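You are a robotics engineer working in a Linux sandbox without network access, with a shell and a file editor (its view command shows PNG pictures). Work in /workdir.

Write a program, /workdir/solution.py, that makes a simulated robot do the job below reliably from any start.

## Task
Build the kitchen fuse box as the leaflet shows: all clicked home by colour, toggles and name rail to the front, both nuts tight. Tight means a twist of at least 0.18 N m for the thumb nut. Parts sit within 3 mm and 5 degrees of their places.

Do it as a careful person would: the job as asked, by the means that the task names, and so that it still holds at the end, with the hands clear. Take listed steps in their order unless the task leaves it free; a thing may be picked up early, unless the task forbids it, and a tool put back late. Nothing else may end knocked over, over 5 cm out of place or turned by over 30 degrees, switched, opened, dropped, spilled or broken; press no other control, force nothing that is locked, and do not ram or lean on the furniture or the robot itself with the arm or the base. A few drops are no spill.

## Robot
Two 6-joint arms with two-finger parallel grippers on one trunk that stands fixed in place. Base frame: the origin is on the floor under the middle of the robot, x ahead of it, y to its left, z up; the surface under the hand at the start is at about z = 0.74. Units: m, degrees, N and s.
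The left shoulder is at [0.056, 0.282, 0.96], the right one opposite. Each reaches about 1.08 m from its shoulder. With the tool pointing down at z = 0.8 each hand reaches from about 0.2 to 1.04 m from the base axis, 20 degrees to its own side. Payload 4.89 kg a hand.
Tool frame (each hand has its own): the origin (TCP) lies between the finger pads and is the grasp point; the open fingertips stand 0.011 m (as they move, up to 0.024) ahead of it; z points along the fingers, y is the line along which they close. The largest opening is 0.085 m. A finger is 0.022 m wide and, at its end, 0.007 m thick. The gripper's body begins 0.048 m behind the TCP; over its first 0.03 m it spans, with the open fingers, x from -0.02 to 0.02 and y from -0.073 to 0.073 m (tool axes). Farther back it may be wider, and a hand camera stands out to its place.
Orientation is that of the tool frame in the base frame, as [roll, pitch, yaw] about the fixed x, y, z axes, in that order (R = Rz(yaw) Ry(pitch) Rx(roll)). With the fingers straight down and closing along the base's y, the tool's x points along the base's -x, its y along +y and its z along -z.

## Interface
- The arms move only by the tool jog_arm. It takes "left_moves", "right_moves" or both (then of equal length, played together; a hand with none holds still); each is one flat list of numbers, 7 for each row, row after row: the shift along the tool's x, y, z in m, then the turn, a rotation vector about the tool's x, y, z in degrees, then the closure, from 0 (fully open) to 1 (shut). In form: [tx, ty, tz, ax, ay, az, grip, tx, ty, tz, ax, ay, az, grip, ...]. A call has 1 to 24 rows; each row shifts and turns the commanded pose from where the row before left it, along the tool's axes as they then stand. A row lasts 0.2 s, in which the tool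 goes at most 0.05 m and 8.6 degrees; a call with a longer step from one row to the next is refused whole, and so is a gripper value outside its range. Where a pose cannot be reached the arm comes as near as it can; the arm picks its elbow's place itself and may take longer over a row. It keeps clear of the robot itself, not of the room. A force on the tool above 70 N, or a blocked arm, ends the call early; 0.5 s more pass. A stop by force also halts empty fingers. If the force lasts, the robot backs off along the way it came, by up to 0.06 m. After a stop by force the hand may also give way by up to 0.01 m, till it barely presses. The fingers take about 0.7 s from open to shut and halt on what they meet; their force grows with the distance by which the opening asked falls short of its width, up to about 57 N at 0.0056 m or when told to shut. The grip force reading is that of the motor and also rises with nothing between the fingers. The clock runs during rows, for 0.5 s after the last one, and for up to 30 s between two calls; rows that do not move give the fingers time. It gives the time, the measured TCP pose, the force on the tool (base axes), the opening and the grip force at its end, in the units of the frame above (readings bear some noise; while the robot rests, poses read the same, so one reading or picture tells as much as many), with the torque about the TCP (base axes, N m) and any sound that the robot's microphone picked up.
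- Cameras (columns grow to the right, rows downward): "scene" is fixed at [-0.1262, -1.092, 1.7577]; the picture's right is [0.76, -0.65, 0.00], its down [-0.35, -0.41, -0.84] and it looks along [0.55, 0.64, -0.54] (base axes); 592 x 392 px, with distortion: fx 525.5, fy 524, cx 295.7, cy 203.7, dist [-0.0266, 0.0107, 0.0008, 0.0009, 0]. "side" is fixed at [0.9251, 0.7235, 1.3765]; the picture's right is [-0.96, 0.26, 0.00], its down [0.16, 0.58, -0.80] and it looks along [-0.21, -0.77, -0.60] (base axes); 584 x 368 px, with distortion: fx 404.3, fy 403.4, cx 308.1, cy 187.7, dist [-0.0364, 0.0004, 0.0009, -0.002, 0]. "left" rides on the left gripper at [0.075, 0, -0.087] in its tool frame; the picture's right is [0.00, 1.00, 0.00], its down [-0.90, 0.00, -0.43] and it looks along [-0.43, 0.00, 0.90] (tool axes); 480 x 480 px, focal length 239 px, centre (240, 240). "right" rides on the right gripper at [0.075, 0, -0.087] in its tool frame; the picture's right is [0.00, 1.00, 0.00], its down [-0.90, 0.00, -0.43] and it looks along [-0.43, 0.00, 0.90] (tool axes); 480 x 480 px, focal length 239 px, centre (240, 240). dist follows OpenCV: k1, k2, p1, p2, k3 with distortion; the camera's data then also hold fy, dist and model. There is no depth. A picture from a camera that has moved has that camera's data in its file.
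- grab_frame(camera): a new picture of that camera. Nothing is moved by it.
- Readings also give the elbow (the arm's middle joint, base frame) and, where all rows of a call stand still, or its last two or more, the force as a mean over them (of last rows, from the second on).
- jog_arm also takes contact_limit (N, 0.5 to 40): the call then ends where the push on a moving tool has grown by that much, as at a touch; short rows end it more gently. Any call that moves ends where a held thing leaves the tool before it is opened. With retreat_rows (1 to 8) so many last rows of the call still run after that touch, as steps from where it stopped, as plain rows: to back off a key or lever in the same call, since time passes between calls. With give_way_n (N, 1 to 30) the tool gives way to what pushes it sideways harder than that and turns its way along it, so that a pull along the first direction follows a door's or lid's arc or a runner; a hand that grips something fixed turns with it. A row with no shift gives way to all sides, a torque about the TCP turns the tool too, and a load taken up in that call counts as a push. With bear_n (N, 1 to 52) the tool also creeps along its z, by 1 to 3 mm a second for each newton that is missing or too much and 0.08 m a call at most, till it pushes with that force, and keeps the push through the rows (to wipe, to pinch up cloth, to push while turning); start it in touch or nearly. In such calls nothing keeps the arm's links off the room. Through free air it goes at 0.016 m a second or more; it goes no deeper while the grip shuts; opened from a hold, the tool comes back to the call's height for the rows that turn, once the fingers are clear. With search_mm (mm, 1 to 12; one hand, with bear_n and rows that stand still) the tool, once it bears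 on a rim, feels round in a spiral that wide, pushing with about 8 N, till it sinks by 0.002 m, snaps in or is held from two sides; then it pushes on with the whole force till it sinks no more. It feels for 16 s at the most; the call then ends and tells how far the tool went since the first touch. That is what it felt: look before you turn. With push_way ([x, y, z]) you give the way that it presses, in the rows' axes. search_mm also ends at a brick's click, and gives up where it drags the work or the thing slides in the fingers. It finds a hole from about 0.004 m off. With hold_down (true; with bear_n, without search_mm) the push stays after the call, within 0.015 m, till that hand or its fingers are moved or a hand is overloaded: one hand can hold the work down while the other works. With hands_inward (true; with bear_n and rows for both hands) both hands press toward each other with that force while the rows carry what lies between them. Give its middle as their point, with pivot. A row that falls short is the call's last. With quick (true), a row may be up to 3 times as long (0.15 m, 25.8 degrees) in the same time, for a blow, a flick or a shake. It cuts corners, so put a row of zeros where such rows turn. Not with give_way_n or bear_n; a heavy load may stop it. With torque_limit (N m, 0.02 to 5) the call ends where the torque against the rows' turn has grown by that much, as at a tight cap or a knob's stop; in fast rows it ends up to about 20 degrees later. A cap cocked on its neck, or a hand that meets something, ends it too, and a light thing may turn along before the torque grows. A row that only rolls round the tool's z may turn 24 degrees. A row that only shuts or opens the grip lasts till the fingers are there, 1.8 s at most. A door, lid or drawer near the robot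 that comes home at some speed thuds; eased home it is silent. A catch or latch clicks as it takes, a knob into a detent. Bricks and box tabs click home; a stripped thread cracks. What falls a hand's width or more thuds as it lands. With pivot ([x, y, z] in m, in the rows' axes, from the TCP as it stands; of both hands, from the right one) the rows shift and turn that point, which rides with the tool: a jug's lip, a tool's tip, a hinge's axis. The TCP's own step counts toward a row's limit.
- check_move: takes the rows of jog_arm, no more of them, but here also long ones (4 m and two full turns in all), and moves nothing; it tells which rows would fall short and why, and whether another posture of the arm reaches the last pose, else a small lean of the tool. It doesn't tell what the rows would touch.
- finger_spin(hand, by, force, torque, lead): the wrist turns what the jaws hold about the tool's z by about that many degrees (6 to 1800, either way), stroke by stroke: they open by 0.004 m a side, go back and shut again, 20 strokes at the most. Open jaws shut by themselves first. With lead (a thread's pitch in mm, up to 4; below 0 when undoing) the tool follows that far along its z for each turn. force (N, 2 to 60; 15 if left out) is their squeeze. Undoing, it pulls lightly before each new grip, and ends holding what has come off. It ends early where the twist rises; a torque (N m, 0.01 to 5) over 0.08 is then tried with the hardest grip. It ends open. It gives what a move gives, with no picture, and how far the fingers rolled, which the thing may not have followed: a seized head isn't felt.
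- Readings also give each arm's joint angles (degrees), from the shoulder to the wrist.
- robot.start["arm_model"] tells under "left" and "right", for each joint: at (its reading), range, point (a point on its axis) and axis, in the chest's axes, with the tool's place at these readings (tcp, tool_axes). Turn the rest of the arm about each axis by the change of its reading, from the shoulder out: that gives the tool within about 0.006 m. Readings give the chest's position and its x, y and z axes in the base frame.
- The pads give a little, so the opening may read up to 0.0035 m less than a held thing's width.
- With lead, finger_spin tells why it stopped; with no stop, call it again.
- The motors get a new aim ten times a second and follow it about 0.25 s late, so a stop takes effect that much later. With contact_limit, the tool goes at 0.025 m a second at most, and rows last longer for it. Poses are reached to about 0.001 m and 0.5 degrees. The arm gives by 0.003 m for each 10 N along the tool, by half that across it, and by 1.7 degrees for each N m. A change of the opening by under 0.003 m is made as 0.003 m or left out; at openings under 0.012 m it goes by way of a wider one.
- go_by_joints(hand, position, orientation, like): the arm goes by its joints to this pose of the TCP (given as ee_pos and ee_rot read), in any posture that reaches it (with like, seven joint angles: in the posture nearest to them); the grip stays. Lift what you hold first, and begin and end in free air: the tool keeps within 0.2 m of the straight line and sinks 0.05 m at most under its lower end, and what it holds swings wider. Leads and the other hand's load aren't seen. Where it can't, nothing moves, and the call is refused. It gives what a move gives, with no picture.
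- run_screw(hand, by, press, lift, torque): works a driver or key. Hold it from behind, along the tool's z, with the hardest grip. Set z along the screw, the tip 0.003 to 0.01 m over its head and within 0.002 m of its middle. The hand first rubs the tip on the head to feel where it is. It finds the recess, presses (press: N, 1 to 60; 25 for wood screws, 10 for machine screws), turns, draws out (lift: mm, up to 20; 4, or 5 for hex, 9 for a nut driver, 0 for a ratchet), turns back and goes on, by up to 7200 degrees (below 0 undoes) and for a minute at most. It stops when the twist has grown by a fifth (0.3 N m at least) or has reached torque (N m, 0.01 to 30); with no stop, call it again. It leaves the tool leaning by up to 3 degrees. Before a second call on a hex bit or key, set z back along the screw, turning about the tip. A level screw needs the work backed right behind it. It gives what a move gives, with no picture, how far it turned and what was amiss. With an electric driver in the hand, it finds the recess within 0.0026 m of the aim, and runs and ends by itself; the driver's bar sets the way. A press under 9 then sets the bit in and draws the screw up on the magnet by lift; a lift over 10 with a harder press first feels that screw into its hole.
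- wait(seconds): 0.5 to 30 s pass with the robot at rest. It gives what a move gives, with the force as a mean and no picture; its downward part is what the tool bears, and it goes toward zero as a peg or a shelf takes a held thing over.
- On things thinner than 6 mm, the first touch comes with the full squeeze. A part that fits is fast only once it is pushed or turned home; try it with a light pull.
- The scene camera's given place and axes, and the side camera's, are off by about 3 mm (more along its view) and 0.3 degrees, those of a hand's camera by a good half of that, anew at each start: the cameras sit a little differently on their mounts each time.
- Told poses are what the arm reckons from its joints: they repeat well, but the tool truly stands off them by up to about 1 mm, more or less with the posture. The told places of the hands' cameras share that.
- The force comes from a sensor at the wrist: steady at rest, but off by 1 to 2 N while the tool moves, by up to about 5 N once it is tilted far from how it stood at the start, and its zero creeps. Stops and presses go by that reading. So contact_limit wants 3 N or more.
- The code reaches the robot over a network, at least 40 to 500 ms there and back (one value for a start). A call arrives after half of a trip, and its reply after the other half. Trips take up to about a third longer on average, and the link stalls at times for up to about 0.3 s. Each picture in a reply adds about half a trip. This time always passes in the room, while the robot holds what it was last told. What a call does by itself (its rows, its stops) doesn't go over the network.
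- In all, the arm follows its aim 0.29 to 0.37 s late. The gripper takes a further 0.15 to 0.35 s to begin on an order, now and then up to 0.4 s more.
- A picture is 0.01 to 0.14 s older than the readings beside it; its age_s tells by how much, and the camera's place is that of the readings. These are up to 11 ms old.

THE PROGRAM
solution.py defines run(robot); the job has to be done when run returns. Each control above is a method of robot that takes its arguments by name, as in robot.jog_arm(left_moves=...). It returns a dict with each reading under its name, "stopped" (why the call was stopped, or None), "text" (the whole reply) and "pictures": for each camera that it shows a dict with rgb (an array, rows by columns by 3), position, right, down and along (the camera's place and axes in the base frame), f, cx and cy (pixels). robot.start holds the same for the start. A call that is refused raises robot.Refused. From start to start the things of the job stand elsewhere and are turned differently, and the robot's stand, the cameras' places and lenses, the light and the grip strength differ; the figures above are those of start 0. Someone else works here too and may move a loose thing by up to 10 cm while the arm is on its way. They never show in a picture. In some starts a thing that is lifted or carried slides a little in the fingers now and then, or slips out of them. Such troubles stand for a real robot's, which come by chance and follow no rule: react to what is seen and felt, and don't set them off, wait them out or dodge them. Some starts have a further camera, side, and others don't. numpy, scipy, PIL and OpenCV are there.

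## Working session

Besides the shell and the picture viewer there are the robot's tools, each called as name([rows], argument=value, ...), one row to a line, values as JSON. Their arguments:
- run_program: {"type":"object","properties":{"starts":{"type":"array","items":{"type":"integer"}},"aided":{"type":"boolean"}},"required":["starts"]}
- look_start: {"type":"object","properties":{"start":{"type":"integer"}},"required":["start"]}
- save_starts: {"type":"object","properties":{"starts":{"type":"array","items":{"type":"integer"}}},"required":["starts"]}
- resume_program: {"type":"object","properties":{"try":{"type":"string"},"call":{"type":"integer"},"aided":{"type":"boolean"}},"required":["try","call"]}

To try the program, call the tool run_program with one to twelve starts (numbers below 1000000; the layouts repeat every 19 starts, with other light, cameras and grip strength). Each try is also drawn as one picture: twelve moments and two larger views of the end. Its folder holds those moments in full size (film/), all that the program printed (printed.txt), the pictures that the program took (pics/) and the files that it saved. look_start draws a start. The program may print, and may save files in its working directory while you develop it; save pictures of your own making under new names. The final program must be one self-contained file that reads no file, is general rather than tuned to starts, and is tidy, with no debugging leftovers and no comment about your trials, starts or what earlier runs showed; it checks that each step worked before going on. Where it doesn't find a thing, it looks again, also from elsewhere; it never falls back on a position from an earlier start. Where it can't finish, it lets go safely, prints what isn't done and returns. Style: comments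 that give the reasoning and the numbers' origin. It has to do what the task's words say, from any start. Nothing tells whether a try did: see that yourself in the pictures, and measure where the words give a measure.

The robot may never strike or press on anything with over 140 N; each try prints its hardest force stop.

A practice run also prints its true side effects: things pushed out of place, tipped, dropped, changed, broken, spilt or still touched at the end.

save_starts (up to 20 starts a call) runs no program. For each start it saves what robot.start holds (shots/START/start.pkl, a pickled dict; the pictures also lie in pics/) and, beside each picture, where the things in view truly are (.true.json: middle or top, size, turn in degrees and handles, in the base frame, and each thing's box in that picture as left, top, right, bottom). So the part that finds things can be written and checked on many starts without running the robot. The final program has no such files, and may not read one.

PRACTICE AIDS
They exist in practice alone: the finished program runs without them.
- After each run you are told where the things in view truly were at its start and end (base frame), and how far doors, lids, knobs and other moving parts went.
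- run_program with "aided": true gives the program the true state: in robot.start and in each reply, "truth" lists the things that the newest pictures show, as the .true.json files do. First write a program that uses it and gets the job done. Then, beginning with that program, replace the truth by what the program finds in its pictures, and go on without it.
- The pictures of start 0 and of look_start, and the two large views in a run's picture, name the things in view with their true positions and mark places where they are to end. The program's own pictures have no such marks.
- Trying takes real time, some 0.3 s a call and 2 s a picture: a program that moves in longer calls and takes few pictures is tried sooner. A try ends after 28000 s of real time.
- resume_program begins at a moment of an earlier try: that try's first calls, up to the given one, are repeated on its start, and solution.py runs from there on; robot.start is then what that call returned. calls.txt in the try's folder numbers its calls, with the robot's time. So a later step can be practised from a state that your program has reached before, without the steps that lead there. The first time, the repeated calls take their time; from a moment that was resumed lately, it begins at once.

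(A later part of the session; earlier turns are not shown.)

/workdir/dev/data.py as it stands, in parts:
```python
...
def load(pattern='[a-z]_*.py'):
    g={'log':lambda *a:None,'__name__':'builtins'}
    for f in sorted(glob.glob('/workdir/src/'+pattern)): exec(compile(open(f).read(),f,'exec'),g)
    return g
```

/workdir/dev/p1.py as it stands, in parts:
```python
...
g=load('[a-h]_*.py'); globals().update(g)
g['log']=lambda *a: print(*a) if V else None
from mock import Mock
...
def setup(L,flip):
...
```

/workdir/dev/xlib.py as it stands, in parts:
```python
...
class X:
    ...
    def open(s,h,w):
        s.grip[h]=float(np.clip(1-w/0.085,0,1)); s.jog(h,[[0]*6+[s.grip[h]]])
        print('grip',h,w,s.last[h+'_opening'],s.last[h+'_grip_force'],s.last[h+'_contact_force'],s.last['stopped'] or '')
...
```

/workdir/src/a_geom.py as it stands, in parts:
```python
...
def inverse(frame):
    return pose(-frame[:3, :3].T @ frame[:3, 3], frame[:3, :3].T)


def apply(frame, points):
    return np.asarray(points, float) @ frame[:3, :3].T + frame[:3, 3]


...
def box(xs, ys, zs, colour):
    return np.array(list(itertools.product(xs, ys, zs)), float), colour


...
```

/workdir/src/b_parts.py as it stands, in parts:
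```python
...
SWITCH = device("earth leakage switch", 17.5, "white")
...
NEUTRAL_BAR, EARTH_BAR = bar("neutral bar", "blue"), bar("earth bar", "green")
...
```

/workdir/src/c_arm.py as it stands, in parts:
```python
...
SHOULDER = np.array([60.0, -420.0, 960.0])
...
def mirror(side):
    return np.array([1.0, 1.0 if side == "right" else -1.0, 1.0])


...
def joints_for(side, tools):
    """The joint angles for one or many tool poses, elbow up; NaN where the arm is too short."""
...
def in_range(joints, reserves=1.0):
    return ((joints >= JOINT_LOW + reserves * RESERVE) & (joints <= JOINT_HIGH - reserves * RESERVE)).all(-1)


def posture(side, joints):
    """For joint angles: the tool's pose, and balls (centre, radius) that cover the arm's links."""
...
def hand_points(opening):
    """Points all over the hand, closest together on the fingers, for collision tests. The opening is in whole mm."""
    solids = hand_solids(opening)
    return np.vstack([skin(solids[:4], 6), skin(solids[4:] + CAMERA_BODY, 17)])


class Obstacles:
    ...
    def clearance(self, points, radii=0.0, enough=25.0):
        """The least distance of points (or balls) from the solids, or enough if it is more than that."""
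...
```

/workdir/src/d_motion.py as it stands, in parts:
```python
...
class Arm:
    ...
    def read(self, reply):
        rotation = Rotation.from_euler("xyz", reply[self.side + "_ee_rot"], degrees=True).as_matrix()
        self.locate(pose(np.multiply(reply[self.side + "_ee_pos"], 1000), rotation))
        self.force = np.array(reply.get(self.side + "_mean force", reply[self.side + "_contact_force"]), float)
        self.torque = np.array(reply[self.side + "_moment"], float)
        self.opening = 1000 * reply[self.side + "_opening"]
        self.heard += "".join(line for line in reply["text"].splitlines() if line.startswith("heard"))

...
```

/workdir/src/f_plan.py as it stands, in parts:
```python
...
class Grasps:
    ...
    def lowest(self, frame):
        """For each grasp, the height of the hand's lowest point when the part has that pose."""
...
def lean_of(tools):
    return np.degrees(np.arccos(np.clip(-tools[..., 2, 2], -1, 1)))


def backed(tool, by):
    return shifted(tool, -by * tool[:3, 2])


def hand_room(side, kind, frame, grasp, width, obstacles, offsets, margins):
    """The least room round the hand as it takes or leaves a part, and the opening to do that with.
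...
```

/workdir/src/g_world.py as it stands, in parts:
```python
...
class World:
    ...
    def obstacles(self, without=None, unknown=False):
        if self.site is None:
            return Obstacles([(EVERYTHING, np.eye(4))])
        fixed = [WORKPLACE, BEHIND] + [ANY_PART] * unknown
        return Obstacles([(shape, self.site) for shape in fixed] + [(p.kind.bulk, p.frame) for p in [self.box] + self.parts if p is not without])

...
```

```bash
cd /workdir/dev; python - <<'E'
s=open('data.py').read()
s=s.replace("    return g\n","    class G(dict): pass\n    global LAST; LAST=g\n    return {k:v for k,v in g.items() if not k.startswith('__')}\n")
open('data.py','w').write(s)
s=open('p1.py').read()
s=s.replace("g['log']=lambda *a: print(*a) if V else None","import data; data.LAST['log']=lambda *a: print(*a) if V else None")
open('p1.py','w').write(s)
E
cat v2.py; export OMP_NUM_THREADS=1 OPENBLAS_NUM_THREADS=1; timeout 550 python p1.py 0 v
```

```text
from data import *
import time,sys
globals().update(load('[a-e]_*.py')); np.set_printoptions(precision=1,suppress=True,linewidth=170)
KIND={'fuse box cover':COVER,'earth leakage switch':SWITCH,'hob breaker':BREAKERS['yellow'],'appliance breaker':BREAKERS['blue'],'socket breaker':BREAKERS['grey'],'light breaker':BREAKERS['red'],'neutral bar':NEUTRAL_BAR,'earth bar':EARTH_BAR,'comb busbar':BUSBAR,'thumb nut':NUT,'fuse box base':BASE}
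def truths(s):
    T=[(KIND[t['name']],np.array(t['centre'])*1000) for t in truth_of(s%19) if t['name'] in KIND and t['name']!='fuse box base']
    return T+[(BASE,np.array([*BOX[s%19],800.]))]
def draw(pic,items):
    im=np.clip(255*(pic.rgb/255.).clip(0,2)**0.7,0,255).astype(np.uint8); im=cv2.resize(im,None,fx=2,fy=2,interpolation=cv2.INTER_CUBIC)
    for kind,frame,scene,txt in items:
        ch,_=outline(pic,kind.shape,frame,scene)
        for u in pic.project(apply(frame,kind.shape.edge_points[ch])): cv2.circle(im,tuple(np.round(u*2+0.5).astype(int).tolist()),0,(255,0,255),-1)
        cv2.putText(im,txt,tuple(np.round(pic.project(apply(frame,kind.shape.middle)[None])[0]*2).astype(int).tolist()),0,0.5,(255,255,0),1)
    return im
if __name__=='__main__':
  rows=[]
  for s in map(int,sys.argv[1].split(',')):
    S=shots(f'007_start{s}'); M={p['side']:find_mount(p) for p in S[:2]}; T=truths(s); B=pose((*BOX[s%19],750.8),turn(-90*Z))
    for k in map(int,sys.argv[2].split(',')):
        p=S[k]; t=time.time(); pic=Picture(p,M[p['side']],85); c=apply(B,[(-410,-250,0),(410,215,0)]); o=Overhead(pic,c.min(0),c.max(0),750.8); items=[]; tm=0
        for kind in dict.fromkeys(KIND.values()):
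            scene=[(WORKPLACE,B)]+([] if kind is BASE else [(BASE.shape,B)])
            for r in range({SWITCH:3,NEUTRAL_BAR:2,EARTH_BAR:2}.get(kind,1)):
                t0=time.time(); ms=o.matches(kind,r,4); tm+=time.time()-t0
                for cs,fr in ms:
                    if cs<0.5: continue
                    best=None
                    for flip in(0,180):
                        f=rested(pic,kind,turned(fr,flip*Z,apply(fr,kind.shape.middle)),scene); res=fit_lying(pic,kind,f,scene); agreement(pic,kind.shape,res[2],scene)
                        if best is None or res[0]>best[0]: best=(*res,getattr(agreement,'last',(0,0)),flip)
                    sc,sh,f,ec,flip=best; mid=apply(f,kind.shape.middle); d=min((mid-c for kk,c in T if kk is kind),key=np.linalg.norm)
                    rows.append((s,k,kind.name,r,cs,sc,sh,*ec,np.linalg.norm(d),flip))
                    if len(sys.argv)>3 and (sc>0.4 or np.linalg.norm(d)<12): print(f'{s} {k} {kind.name[:14]:14s} r{r} coarse {cs:.2f} score {sc:.2f} e {ec[0]:.2f} c {ec[1]:.2f} share {sh:.2f} flip {flip}',d if np.linalg.norm(d)<30 else 'FALSE')
                    if sc>0.5: items.append((kind,f,scene,f'{sc:.2f}'))
        if len(sys.argv)>3: print('time',time.time()-t,tm)
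  pickle.dump(rows,open('/workdir/tmp/rows.pkl','wb'))
  sheet([draw(pic,items)[:640]],1)
 plan neutral bar left put cost 144 tests 2/190 room 1.6 2.0 zone 1 lean 40 50 w 70.0 85.0 80 tip [ 0.   1.6 10.4]
 plan neutral bar left seat cost 22 tests 96/3260 room 6.0 4.6 zone 0 lean 0 0 w 14.0 30 24 tip [-0.   0.  10.5]
 plan earth bar left put cost 114 tests 117/20486 room 4.1 4.1 zone 2 lean 10 10 w 22.0 38 32 tip [-0.2 -1.  11. ]
 plan earth bar left put cost 99 tests 2/380 room 1.6 2.0 zone 1 lean 40 50 w 70.0 85.0 80 tip [ 0.   1.6 10.4]
 plan earth bar left seat cost 22 tests 93/3260 room 6.0 4.6 zone 0 lean 0 0 w 14.0 30 24 tip [-0.   0.  10.5]
 plan earth leakage switch left seat cost 130 tests 20/206 room 6.0 6.0 zone 0 lean 60 30 w 45.0 54 55 tip [ 2.9  0.  51.9]
 plan yellow breaker right seat cost 54 tests 80/816 room 6.0 6.0 zone 0 lean 0 0 w 45.0 61 55 tip [ 8.   0.  46.5]
 plan blue breaker right seat cost 20 tests 48/936 room 6.0 6.0 zone 0 lean 0 0 w 45.0 61 55 tip [ 8.   0.  46.5]
 plan blue breaker right seat cost 22 tests 46/1162 room 6.0 6.0 zone 0 lean 0 0 w 45.0 61 55 tip [ 8.   0.  46.5]
 plan grey breaker right seat cost 20 tests 48/842 room 6.0 6.0 zone 0 lean 0 0 w 45.0 61 55 tip [ 8.   0.  46.5]
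 plan grey breaker right seat cost 37 tests 59/842 room 2.9 3.0 zone 0 lean 0 0 w 45.0 61 55 tip [ 4.  0. 57.]
 plan red breaker right seat cost 21 tests 46/1000 room 6.0 6.0 zone 0 lean 0 0 w 45.0 61 55 tip [ 8.   0.  46.5]
 plan busbar left seat cost 52 tests 10/290 room 6.0 6.0 zone 0 lean 0 0 w 7.0 23 17 tip [ 0.  -9.5 15. ]
 plan cover left seat cost 22 tests 4/438 room 6.0 3.8 zone 0 lean 0 0 w 16.0 32 21 tip [  0. -44.  64.]
 plan thumb nut left seat cost 30 tests 2/530 room 6.0 6.0 zone 0 lean 0 0 w 27.0 43 37 tip [0.  0.  6.5]
 plan thumb nut left seat cost 32 tests 2/506 room 6.0 6.0 zone 0 lean 0 0 w 27.0 43 37 tip [0.  0.  6.5]
0 0 t=240 cpu=7 L40/50(144)L0/0(22) L10/10(114)L40/50(99)L0/0(22) L60/30(130) R0/0(54) R0/0(20) R0/0(22) R0/0(20) R0/0(37) R0/0(21) L0/0(52) L0/0(22) L0/0(30) L0/0(32)
 plan neutral bar right put cost 114 tests 74/8055 room 4.1 4.1 zone 2 lean 10 10 w 22.0 38 32 tip [ 0.2 -1.  11. ]
 plan neutral bar right put cost 99 tests 2/256 room 1.6 2.0 zone 1 lean 40 50 w 70.0 85.0 80 tip [ 0.   1.6 10.4]
 plan neutral bar right seat cost 22 tests 93/3260 room 6.0 4.6 zone 0 lean 0 0 w 14.0 30 24 tip [-0.   0.  10.5]
 plan earth bar right put cost 114 tests 151/9655 room 4.1 4.1 zone 2 lean 10 10 w 22.0 38 32 tip [ 0.2 -1.  11. ]
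 plan earth bar right put cost 99 tests 2/190 room 1.6 2.0 zone 1 lean 40 50 w 70.0 85.0 80 tip [ 0.   1.6 10.4]
 plan earth bar right seat cost 22 tests 70/2798 room 6.0 4.6 zone 0 lean 0 0 w 14.0 30 24 tip [-0.   0.  10.5]
 plan earth leakage switch right put cost 85 tests 143/15217 room 3.0 5.9 zone 0 lean 30 60 w 45.0 61 55 tip [ 1.   0.  55.6]
 plan earth leakage switch right seat cost 19 tests 2/2244 room 6.0 6.0 zone 0 lean 0 0 w 45.0 61 55 tip [ 0.   0.  46.5]
 plan yellow breaker right seat cost 21 tests 47/816 room 6.0 6.0 zone 0 lean 0 0 w 45.0 61 55 tip [ 8.   0.  46.5]
 plan blue breaker right seat cost 20 tests 48/936 room 6.0 6.0 zone 0 lean 0 0 w 45.0 61 55 tip [ 8.   0.  46.5]
 plan blue breaker right seat cost 22 tests 46/1162 room 6.0 6.0 zone 0 lean 0 0 w 45.0 61 55 tip [ 8.   0.  46.5]
 plan grey breaker right seat cost 20 tests 48/842 room 6.0 6.0 zone 0 lean 0 0 w 45.0 61 55 tip [ 8.   0.  46.5]
 plan grey breaker right seat cost 37 tests 59/842 room 2.9 3.0 zone 0 lean 0 0 w 45.0 61 55 tip [ 4.  0. 57.]
 plan red breaker right seat cost 21 tests 46/1000 room 6.0 6.0 zone 0 lean 0 0 w 45.0 61 55 tip [ 8.   0.  46.5]
 plan busbar left seat cost 52 tests 10/290 room 6.0 6.0 zone 0 lean 0 0 w 7.0 23 17 tip [ 0.  -9.5 15. ]
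 plan cover left seat cost 22 tests 4/438 room 6.0 3.8 zone 0 lean 0 0 w 16.0 32 21 tip [  0. -44.  64.]
 plan thumb nut left seat cost 30 tests 2/530 room 6.0 6.0 zone 0 lean 0 0 w 27.0 43 37 tip [0.  0.  6.5]
 plan thumb nut left seat cost 32 tests 2/506 room 6.0 6.0 zone 0 lean 0 0 w 27.0 43 37 tip [0.  0.  6.5]
0 1 t=255 cpu=4 R10/10(114)R40/50(99)R0/0(22) R10/10(114)R40/50(99)R0/0(22) R30/60(85)R0/0(19) R0/0(21) R0/0(20) R0/0(22) R0/0(20) R0/0(37) R0/0(21) L0/0(52) L0/0(22) L0/0(30) L0/0(32)
```

```bash
cd /workdir/dev; export OMP_NUM_THREADS=1 OPENBLAS_NUM_THREADS=1; (timeout 550 python p1.py 1,2,3,4,5,6,7,8,9 > ../tmp/pa.txt 2>&1 &  timeout 550 python p1.py 10,11,12,13,14,15,16,17,18 > ../tmp/pb.txt 2>&1; wait); cat ../tmp/pa.txt ../tmp/pb.txt | sed 's/0\/0//g'
```

```text
1 0 t=247 cpu=8 R40/50(116)R(30) L(135)L60/30(96)L(23) L60/30(139) R(54) R(20) R(22) R(20) R(37) R(22) L(52) L(22) L(29) L(31)
1 1 t=17 cpu=1 EXC Trouble('there is no free way for the right hand')
2 0 t=200 cpu=4 R(19) R(104)R40/50(99)R(22) R(12) R(24) R(20) R(21) R(21) R(40) R(21) R(23) R(37) R(29) R(30)
2 1 t=199 cpu=4 R(19) R(106)R40/50(100)R(22) R(12) R(24) R(20) R(21) R(21) R(40) R(21) R(23) R(37) R(29) R(30)
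3 0 t=252 cpu=5 R10/10(111)R40/50(97)R(23) R30/30(144)R30/60(109)R(22) R(12) R(24) R(20) R(21) R(20) R(40) R(21) R(30) L(53) L(30) R(65)
3 1 t=237 cpu=4 R30/60(117)R(22) R30/30(145)R40/50(99)R(21) R(12) R(24) R(20) R(21) R(20) R(40) R(21) R(30) L(53) L(30) R(65)
4 0 t=279 cpu=5 R10/10(111)R40/50(97)R(22) R20/20(126)L40/50(128)R(51) R40/50(91)R(17) R(24) R(20) R(22) R(20) R(40) R(21) L(53) L(22) L(30) R(62)
4 1 t=269 cpu=5 R10/10(109)R60/30(96)R(22) R20/20(127)R40/50(98)R(22) R50/40(73)R(20) R(21) R(20) R(22) R(20) R(37) R(21) L(53) L(22) L(30) R(62)
5 0 t=262 cpu=5 R10/10(111)R40/50(97)R(23) L(137)L40/50(99)L(21) L20/70(105)L(13) R(54) R(20) R(22) R(20) R(38) R(22) L(53) L(22) L(30) L(31)
5 1 t=263 cpu=4 R30/60(116)R(23) L(136)R40/50(129)R(22) R30/60(96)R(19) R(21) R(20) R(22) R(20) R(38) R(22) L(53) L(22) L(30) L(31)
6 0 t=237 cpu=4 R(99)R40/50(99)R(22) R30/60(104)R(21) R40/50(85)R(17) R(24) R(20) R(21) R(21) R(40) R(21) R(23) R(37) R(29) R(30)
6 1 t=259 cpu=4 R(99)L30/60(133)L(22) L40/50(103)L(21) L50/40(70)L(19) R(54) R(20) R(21) R(21) R(37) R(21) R(23) R(37) R(29) R(30)
7 0 t=60 cpu=1 R40/40(164)R30/60(108)L(52) EXC GiveUp('no hand can get at the earth bar')
7 1 t=57 cpu=1 R40/40(164)R40/50(99)L(51) EXC GiveUp('no hand can get at the earth bar')
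8 0 t=251 cpu=4 R(101)R40/50(99)R(22) R(99)R40/50(97)R(24) R30/60(82)R(19) R(21) R(20) R(22) R(20) R(37) R(21) L(52) L(22) L(30) L(31)
8 1 t=229 cpu=4 R(102)R60/30(96)R(23) R30/60(118)R(22) R70/20(126) R(24) R(20) R(22) R(20) R(40) R(21) L(52) L(22) L(30) L(31)
9 0 t=3 cpu=0 EXC GiveUp('no hand can get at the neutral bar')
9 1 t=3 cpu=0 EXC GiveUp('no hand can get at the neutral bar')
10 0 t=240 cpu=8 R(101)R40/50(100)R(22) R40/50(113)R(22) R10/80(143)R(20) R(21) R(20) R(22) R(21) R(37) R(21) L(52) L(22) L(30) L(31)
10 1 t=247 cpu=4 R30/60(117)R(22) R(103)L60/30(127)L(22) L30/60(82)L(12) R(54) R(20) R(22) R(21) R(37) R(21) L(52) L(22) L(30) L(31)
11 0 t=249 cpu=4 L30/60(150)L(22) L(101)L40/50(97)L(21) L40/50(93)L(17) R(54) R(20) R(22) R(21) R(37) R(21) L(52) L(22) L(30) L(31)
11 1 t=226 cpu=4 R40/50(114)R(22) R30/60(117)R(22) R40/50(72)R(13) R(24) R(20) R(22) R(21) R(40) R(21) L(52) L(22) L(30) L(31)
12 0 t=247 cpu=4 R20/20(136)R30/60(103)L(52) L(88)L40/50(99)L(24) L(11) R(54) R(20) R(23) R(20) R(38) R(22) L(52) L(22) L(30) L(32)
12 1 t=240 cpu=4 R20/20(136)R40/50(99)L(51) L40/50(104)L(22) L(11) R(54) R(20) R(23) R(20) R(38) R(22) L(52) L(22) L(30) L(32)
13 0 t=265 cpu=5 R20/20(128)R40/50(99)R10/10(50) L30/30(178)L40/50(99)L10/10(49) L10/10(39) R(54) R(20) R(22) R(20) R(37) R(22) L(53) L(22) L(30) R(62)
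13 1 t=247 cpu=4 L40/50(143)L(22) L30/30(150)L40/50(99)L10/10(48) L10/10(39) R(54) R(20) R(22) R(20) R(37) R(22) L(53) L(22) L(30) R(62)
14 0 t=235 cpu=4 R(100)R60/30(96)R(23) R10/10(112)R40/50(97)R(21) R60/30(158) R(21) R(20) R(22) R(20) R(37) R(21) L(52) L(22) L(30) L(31)
14 1 t=269 cpu=5 R(102)R60/30(96)R(23) R10/10(108)R40/50(98)R(24) R(119)R50/40(67)R(16) R(24) R(20) R(22) R(20) R(40) R(21) L(52) L(22) L(30) L(31)
15 0 t=255 cpu=4 R10/10(110)R40/50(97)R(22) R40/50(113)R(23) R40/50(84)R(13) R(24) R(20) R(21) R(20) R(40) R(21) R(30) L(53) L(31) R(61)
15 1 t=275 cpu=6 R10/10(111)R40/50(97)R(23) R30/30(128)R40/50(99)R(21) R(119)R70/20(127) R(24) R(20) R(21) R(20) R(40) R(21) R(30) L(53) L(31) R(61)
16 0 t=254 cpu=4 R(99)L30/60(133)L(22) L40/50(115)L(24) L40/50(98)L(18) R(54) R(20) R(21) R(21) R(37) R(21) R(23) R(37) R(29) R(30)
16 1 t=249 cpu=4 R(100)R40/50(100)R(22) R(100)R40/50(100)R(24) R40/50(72)R(12) R(24) R(20) R(21) R(21) R(40) R(21) R(23) R(37) R(29) R(30)
17 0 t=269 cpu=5 R(101)R60/30(96)R(22) L10/10(145)L40/50(97)L(22) R40/50(123)R(17) R(24) R(20) R(22) R(20) R(40) R(21) L(52) L(22) L(30) L(32)
17 1 t=245 cpu=4 R30/60(116)R(22) L10/10(153)L60/30(96)L(22) L60/30(135) R(54) R(20) R(22) R(20) R(37) R(21) L(52) L(22) L(30) L(32)
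18 0 t=50 cpu=1 R30/30(146)R40/50(99)R20/20(74) EXC GiveUp('no hand can get at the earth bar')
18 1 t=53 cpu=1 R30/30(146)R60/30(97)R20/20(75) EXC GiveUp('no hand can get at the earth bar')
```

```bash
cd /workdir/dev; export OMP_NUM_THREADS=1 OPENBLAS_NUM_THREADS=1; cat > p2.py <<'E'
from p1 import *
for L in range(19):
    m,job=setup(L,0); w=job.world
    s=f'{L} box {BOX[L]} '
    for p in w.parts:
        if p.kind in (NEUTRAL_BAR,EARTH_BAR,SWITCH):
            c=apply(p.frame,p.kind.shape.middle); b=apply(inverse(w.site),c)
            d=[np.hypot(*(c-SHOULDER*mirror(h))[:2]) for h in('left','right')]
            s+=f'| {p.kind.name[:7]} box({b[0]:.0f},{b[1]:.0f},{b[2]:.0f}) yaw {np.degrees(np.arctan2(p.frame[1,0],p.frame[0,0])):.0f} r {d[0]:.0f} {d[1]:.0f} '
    print(s)
E
python p2.py; ls ../shots/9/pics
```

```text
0 box [755, 0] | earth l box(197,-109,18) yaw -78 r 851 627 | neutral box(34,163,7) yaw -159 r 971 941 | earth b box(-25,140,7) yaw 158 r 924 946 
1 box [755, 50] | earth l box(186,-70,18) yaw -90 r 837 686 | neutral box(96,144,7) yaw -115 r 960 919 | earth b box(-160,193,7) yaw 90 r 912 1089 
2 box [655, -50] | earth l box(200,-50,36) yaw -90 r 864 571 | neutral box(60,155,11) yaw -96 r 918 812 | earth b box(-121,143,7) yaw -13 r 816 886 
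3 box [755, -50] | earth l box(200,-50,36) yaw -90 r 930 667 | neutral box(76,190,7) yaw 97 r 1040 933 | earth b box(-105,151,7) yaw 92 r 921 970 
4 box [805, -50] | earth l box(311,-144,18) yaw -177 r 985 604 | neutral box(34,120,7) yaw -106 r 1001 928 | earth b box(-81,126,7) yaw 63 r 954 981 
5 box [705, 100] | earth l box(-34,139,18) yaw -134 r 835 960 | neutral box(67,163,7) yaw 83 r 896 926 | earth b box(-162,198,7) yaw 100 r 858 1084 
6 box [655, -50] | earth l box(246,-134,18) yaw 168 r 852 477 | neutral box(71,131,7) yaw 94 r 905 785 | earth b box(-2,-145,7) yaw 53 r 649 584 
7 box [805, 100] | earth l box(195,-25,18) yaw -161 r 885 790 | neutral box(80,169,7) yaw 161 r 998 1014 | earth b box(-117,154,7) yaw 169 r 922 1102 
8 box [705, 50] | earth l box(163,-109,18) yaw 109 r 756 618 | neutral box(161,166,7) yaw 48 r 969 868 | earth b box(-24,119,7) yaw 83 r 839 910 
9 box [855, -100] | earth l box(169,-108,18) yaw 84 r 973 703 | neutral box(159,134,7) yaw -2 r 1151 943 | earth b box(-33,189,7) yaw 118 r 1098 1045 
10 box [655, 50] | earth l box(195,-53,18) yaw 38 r 783 608 | neutral box(81,177,7) yaw 55 r 894 864 | earth b box(-22,175,7) yaw -9 r 845 914 
11 box [655, 50] | earth l box(83,-149,18) yaw 180 r 636 590 | neutral box(18,169,7) yaw 177 r 857 888 | earth b box(-38,180,7) yaw 48 r 843 927 
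12 box [805, 50] | earth l box(200,-50,36) yaw -90 r 899 746 | neutral box(34,157,7) yaw -176 r 988 1002 | earth b box(-84,-124,7) yaw 71 r 684 832 
13 box [805, 0] | earth l box(200,-50,36) yaw -90 r 931 729 | neutral box(32,152,7) yaw 19 r 1004 977 | earth b box(-91,147,7) yaw 87 r 951 1028 
14 box [705, 50] | earth l box(316,174,18) yaw -83 r 1068 833 | neutral box(196,162,7) yaw 119 r 986 852 | earth b box(-54,133,7) yaw -111 r 840 938 
15 box [805, -100] | earth l box(218,-69,18) yaw -117 r 1001 684 | neutral box(161,172,7) yaw 101 r 1142 931 | earth b box(-52,168,7) yaw -13 r 1026 986 
16 box [655, -50] | earth l box(-69,-142,18) yaw -175 r 605 631 | neutral box(93,130,7) yaw -82 r 918 776 | earth b box(-42,161,7) yaw -141 r 869 861 
17 box [755, 0] | earth l box(177,-91,18) yaw 130 r 849 651 | neutral box(123,166,7) yaw 65 r 1018 911 | earth b box(-130,197,7) yaw -90 r 938 1048 
18 box [855, -50] | earth l box(200,-37,18) yaw 176 r 1012 777 | neutral box(14,162,7) yaw -172 r 1072 1021 | earth b box(-77,182,7) yaw -82 r 1053 1074 
000_left.json
000_left.png
000_left.true.json
000_right.json
000_right.png
000_right.true.json
000_scene.json
000_scene.png
000_scene.true.json
000_side.json
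000_side.png
000_side.true.json
```

```bash
cd /workdir/dev; export OMP_NUM_THREADS=1 OPENBLAS_NUM_THREADS=1; cat > p3.py <<'E'
from p1 import *
for L,kind in ((9,NEUTRAL_BAR),(9,EARTH_BAR),(18,EARTH_BAR),(7,EARTH_BAR)):
    m,job=setup(L,0); w=job.world; part=[p for p in w.parts if p.kind is kind][0]; G=grasps_of(kind); ob=w.obstacles(part)
    print(L,kind.name,[(p.kind.name[:6],apply(inverse(w.site),apply(p.frame,p.kind.shape.middle))[:2].round()) for p in w.parts if np.linalg.norm(p.frame[:2,3]-part.frame[:2,3])<160])
    free=G.lowest(part.frame)>apply(part.frame,kind.bulk.corners)[:,2].min()+1.3
    for side in('left','right'):
        T=part.frame@G.tools; ok=free&in_range(joints_for(side,T))&(lean_of(T)<82)
        c=collections.Counter()
        for i in np.flatnonzero(ok):
            r=hand_room(side,kind,part.frame,G.tools[i],G.widths[i],ob,(15*Z,35*Z),(16,9))
            c[int(G.zones[i]),round(lean_of(T[i])),r[0]>0]+=1
        print(' ',side,free.sum(),ok.sum(),sorted(c.items()))
E
python p3.py | sed 's/np.False_/F/g;s/np.True_/T/g;s/False/F/g;s/array//g'
```

```text
9 neutral bar [('blue b', ([190.,  80.])), ('grey b', ([260.,  80.])), ('neutra', ([159., 134.]))]
  left 852 0 []
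  right 852 95 [((2, 10, F), 30), ((2, 20, F), 24), ((2, 30, F), 17), ((2, 40, F), 13), ((2, 50, F), 11)]
9 earth bar [('earth ', ([-33., 189.]))]
  left 852 0 []
  right 852 58 [((1, 40, F), 24), ((1, 50, F), 22), ((1, 60, F), 12)]
18 earth bar [('neutra', ([ 14., 162.])), ('earth ', ([-77., 182.]))]
  left 852 0 []
  right 852 0 []
7 earth bar [('earth ', ([-117.,  154.]))]
  left 852 107 [((2, 0, F), 12), ((2, 10, F), 30), ((2, 20, F), 24), ((2, 30, F), 17), ((2, 40, F), 13), ((2, 50, F), 11)]
  right 852 0 []
```

```bash
cd /workdir/dev; export OMP_NUM_THREADS=1 OPENBLAS_NUM_THREADS=1; cat > p3.py <<'E'
from p1 import *
for L,kind in ((9,EARTH_BAR),(9,NEUTRAL_BAR)):
    m,job=setup(L,0); w=job.world; part=[p for p in w.parts if p.kind is kind][0]; G=grasps_of(kind); ob=w.obstacles(part)
    free=G.lowest(part.frame)>apply(part.frame,kind.bulk.corners)[:,2].min()+1.3
    for side in('right',):
        T=part.frame@G.tools; ok=free&in_range(joints_for(side,T))&(lean_of(T)<82)
        for i in np.flatnonzero(ok)[::5]:
            j=joints_for(side,T[i]); t,b=posture(side,j); P=apply(T[i],hand_points(round(G.widths[i])))
            d=[ob.clearance(b[k:k+1,:3],b[k:k+1,3]) for k in range(len(b))]; k=np.argmin(d)
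            dp=[ob.clearance(p[None]) for p in P]; q=np.argmin(dp)
            print(round(lean_of(T[i])),j,'hand %.1f'%dp[q],hand_points(round(G.widths[i]))[q],apply(inverse(w.site),P[q]),'ball',k,'%.0f'%d[k],apply(inverse(w.site),b[k,:3]),joints_for(side,backed(T[i],60))[2].round())
E
python p3.py
```

```text
60 [  8.1  83.7  37.1 179.2  72.9 169.7] hand -4.6 [-57. -19. -84.] [ 5.3 76.4 12.4] ball 28 -28 [ 81.5 -70.   42.8] 57.0
60 [  8.2  84.7  34.5 177.7  73.  169.8] hand -3.4 [-57. -19. -84.] [ 2.6 81.6 13.6] ball 28 -27 [ 78.9 -64.7  44. ] 55.0
60 [  8.5  86.7  30.  175.1  73.2 169.9] hand 0.0 [-57. -19. -84.] [-1.9 90.  15.1] ball 28 -25 [ 74.6 -56.2  45.4] 53.0
50 [  8.7  81.3  34.6 164.3  75.4 167.3] hand 2.2 [-11.  -42.2  16.4] [-66.9 162.8   2.2] ball 26 -7 [105.1 -46.2 102. ] 53.0
50 [  8.9  82.3  32.3 163.   75.4 -12.6] hand -7.3 [ 94.  -17.  -92.5] [47.3 74.2  9.7] ball 26 -11 [102.9 -41.8 103.1] 52.0
50 [  8.9  83.   31.  162.4  75.5 167.5] hand 1.4 [-11.  -42.2  16.4] [-70.3 169.2   1.4] ball 26 -13 [101.9 -39.7 101.2] 51.0
50 [  9.1  84.7  27.  160.2  75.6 -12.4] hand -7.5 [ 94.    0.  -92.5] [27.8 74.7  9.5] ball 26 -20 [ 98.6 -33.1 102.9] 49.0
40 [  9.4  81.1  28.4 148.   78.1 165.5] hand 1.6 [-11.  -42.2  16.4] [-64.7 158.8   1.6] ball 25 1 [122.3 -27.5 144.4] 46.0
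40 [  9.5  82.8  24.2 145.5  78.2 -14.4] hand 1.2 [ 88.  17. -79.] [10.7 70.7 29.1] ball 24 5 [147.1 -16.3 148.4] 44.0
40 [  9.5  83.2  23.5 145.2  78.3 165.7] hand 4.4 [-11.  -42.2  16.4] [-68.5 165.9   4.4] ball 24 4 [146.7 -15.4 147.2] 43.0
40 [  9.7  85.9  17.6 142.1  78.3 -14.2] hand 2.9 [ 88.  17. -79.] [ 6.7 78.1 28.4] ball 24 4 [143.3  -8.5 147.6] 41.0
40 [  9.7  87.1  15.6 141.2  78.4 165.8] hand 1.0 [11.  42.2 16.4] [ -6.3 228.7  16.7] ball 24 2 [142.5  -6.7 145.3] 40.0
10 [  1.9  69.3  36.4 115.7  90.7   3.9] hand -5.4 [ 13.  -29.2 -26.3] [186.9  97.   55.5] ball 0 25 [ 182.1 -799.6  209.3] 38.0
10 [  1.9  72.7  29.5 112.2  90.7   3.8] hand -0.5 [  8.  -24.  -13.8] [182.5 118.6  43.5] ball 0 25 [ 182.1 -799.5  209.3] 32.0
10 [  1.9  68.3  39.3 117.5  90.7   3.9] hand -5.2 [ 13.  -29.2 -26.3] [186.7  90.7  51.3] ball 0 25 [ 182.1 -799.7  209.3] 41.0
10 [  1.8  75.1  24.6 109.7  90.7   3.8] hand 1.2 [ 13.  -21.7 -15.3] [180.3 121.6  44. ] ball 0 25 [ 182.1 -799.4  209.3] 28.0
10 [  1.8  75.3  24.5 109.8  90.7   3.8] hand 1.2 [ 13.  -21.7 -15.3] [180.3 121.9  42.6] ball 0 25 [ 182.1 -799.4  209.3] 28.0
10 [  1.8  77.4  20.1 107.5  90.7   3.7] hand 1.2 [ 19.5 -21.7 -15.3] [180.3 121.7  41. ] ball 0 25 [ 182.1 -799.3  209.3] 24.0
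20 [  2.2  63.   54.2 137.2  91.4   3.9] hand -4.9 [ 13.  -29.2 -26.3] [186.4  81.3  49.6] ball 0 25 [ 182.1 -800.2  209.3] 59.0
20 [  2.1  65.6  48.6 134.1  91.4   3.8] hand -4.1 [ 13.  -36.7 -36.3] [194.4  95.2  60.6] ball 0 25 [ 182.1 -800.   209.3] 54.0
20 [  2.1  66.5  46.9 133.4  91.4   3.8] hand -2.6 [ 13.  -36.7 -36.3] [194.5  99.9  59.1] ball 0 25 [ 182.1 -800.   209.3] 53.0
20 [  2.   67.8  44.  131.8  91.4   3.8] hand -1.3 [ 19.5 -26.2 -19.8] [184.3 107.9  42.7] ball 0 25 [ 182.1 -799.9  209.3] 50.0
20 [  2.   69.3  41.3 130.5  91.4   3.7] hand -3.1 [ 19.5 -26.2 -19.8] [184.6 115.   40.5] ball 0 25 [ 182.1 -799.8  209.3] 48.0
30 [  2.4  61.7  62.6 154.2  92.2   3.8] hand -4.9 [ 13.  -36.7 -36.3] [193.6  73.9  55. ] ball 0 25 [ 182.1 -800.7  209.3] 70.0
30 [  2.3  63.4  59.2 152.5  92.1   3.7] hand -4.4 [ 13.  -36.7 -36.3] [194.1  86.3  53.5] ball 0 25 [ 182.1 -800.5  209.3] 67.0
30 [  2.2  65.1  55.3 150.4  92.1   3.7] hand -2.8 [ 13.  -36.7 -36.3] [194.5  99.7  54.3] ball 0 25 [ 182.1 -800.4  209.3] 64.0
30 [  2.1  67.5  50.4 147.9  92.1   3.6] hand -2.6 [ 19.5 -26.2 -19.8] [184.7 118.4  35.4] ball 0 25 [ 182.1 -800.2  209.3] 59.0
40 [  2.5  63.4  66.4 169.7  92.9   3.5] hand -7.4 [ 13.  -33.7 -21.8] [191.1  86.6  35.6] ball 38 17 [154.4   1.2 159.1] 76.0
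40 [  2.4  65.   62.6 167.5  92.8   3.4] hand -6.9 [ 13.  -33.7 -21.8] [191.6 101.6  36.4] ball 38 17 [154.9  16.2 160. ] 73.0
50 [  2.8  64.6  72.4 186.9  93.7   3.1] hand -7.9 [ 13.  -33.7 -21.8] [190.6  72.6  30.2] ball 38 11 [153.2 -33.  136.8] 84.0
50 [  2.7  65.9  69.3 185.1  93.6   3. ] hand -7.5 [ 13.  -33.7 -21.8] [191.   85.7  29.6] ball 38 7 [153.6 -19.8 136.1] 81.0
```

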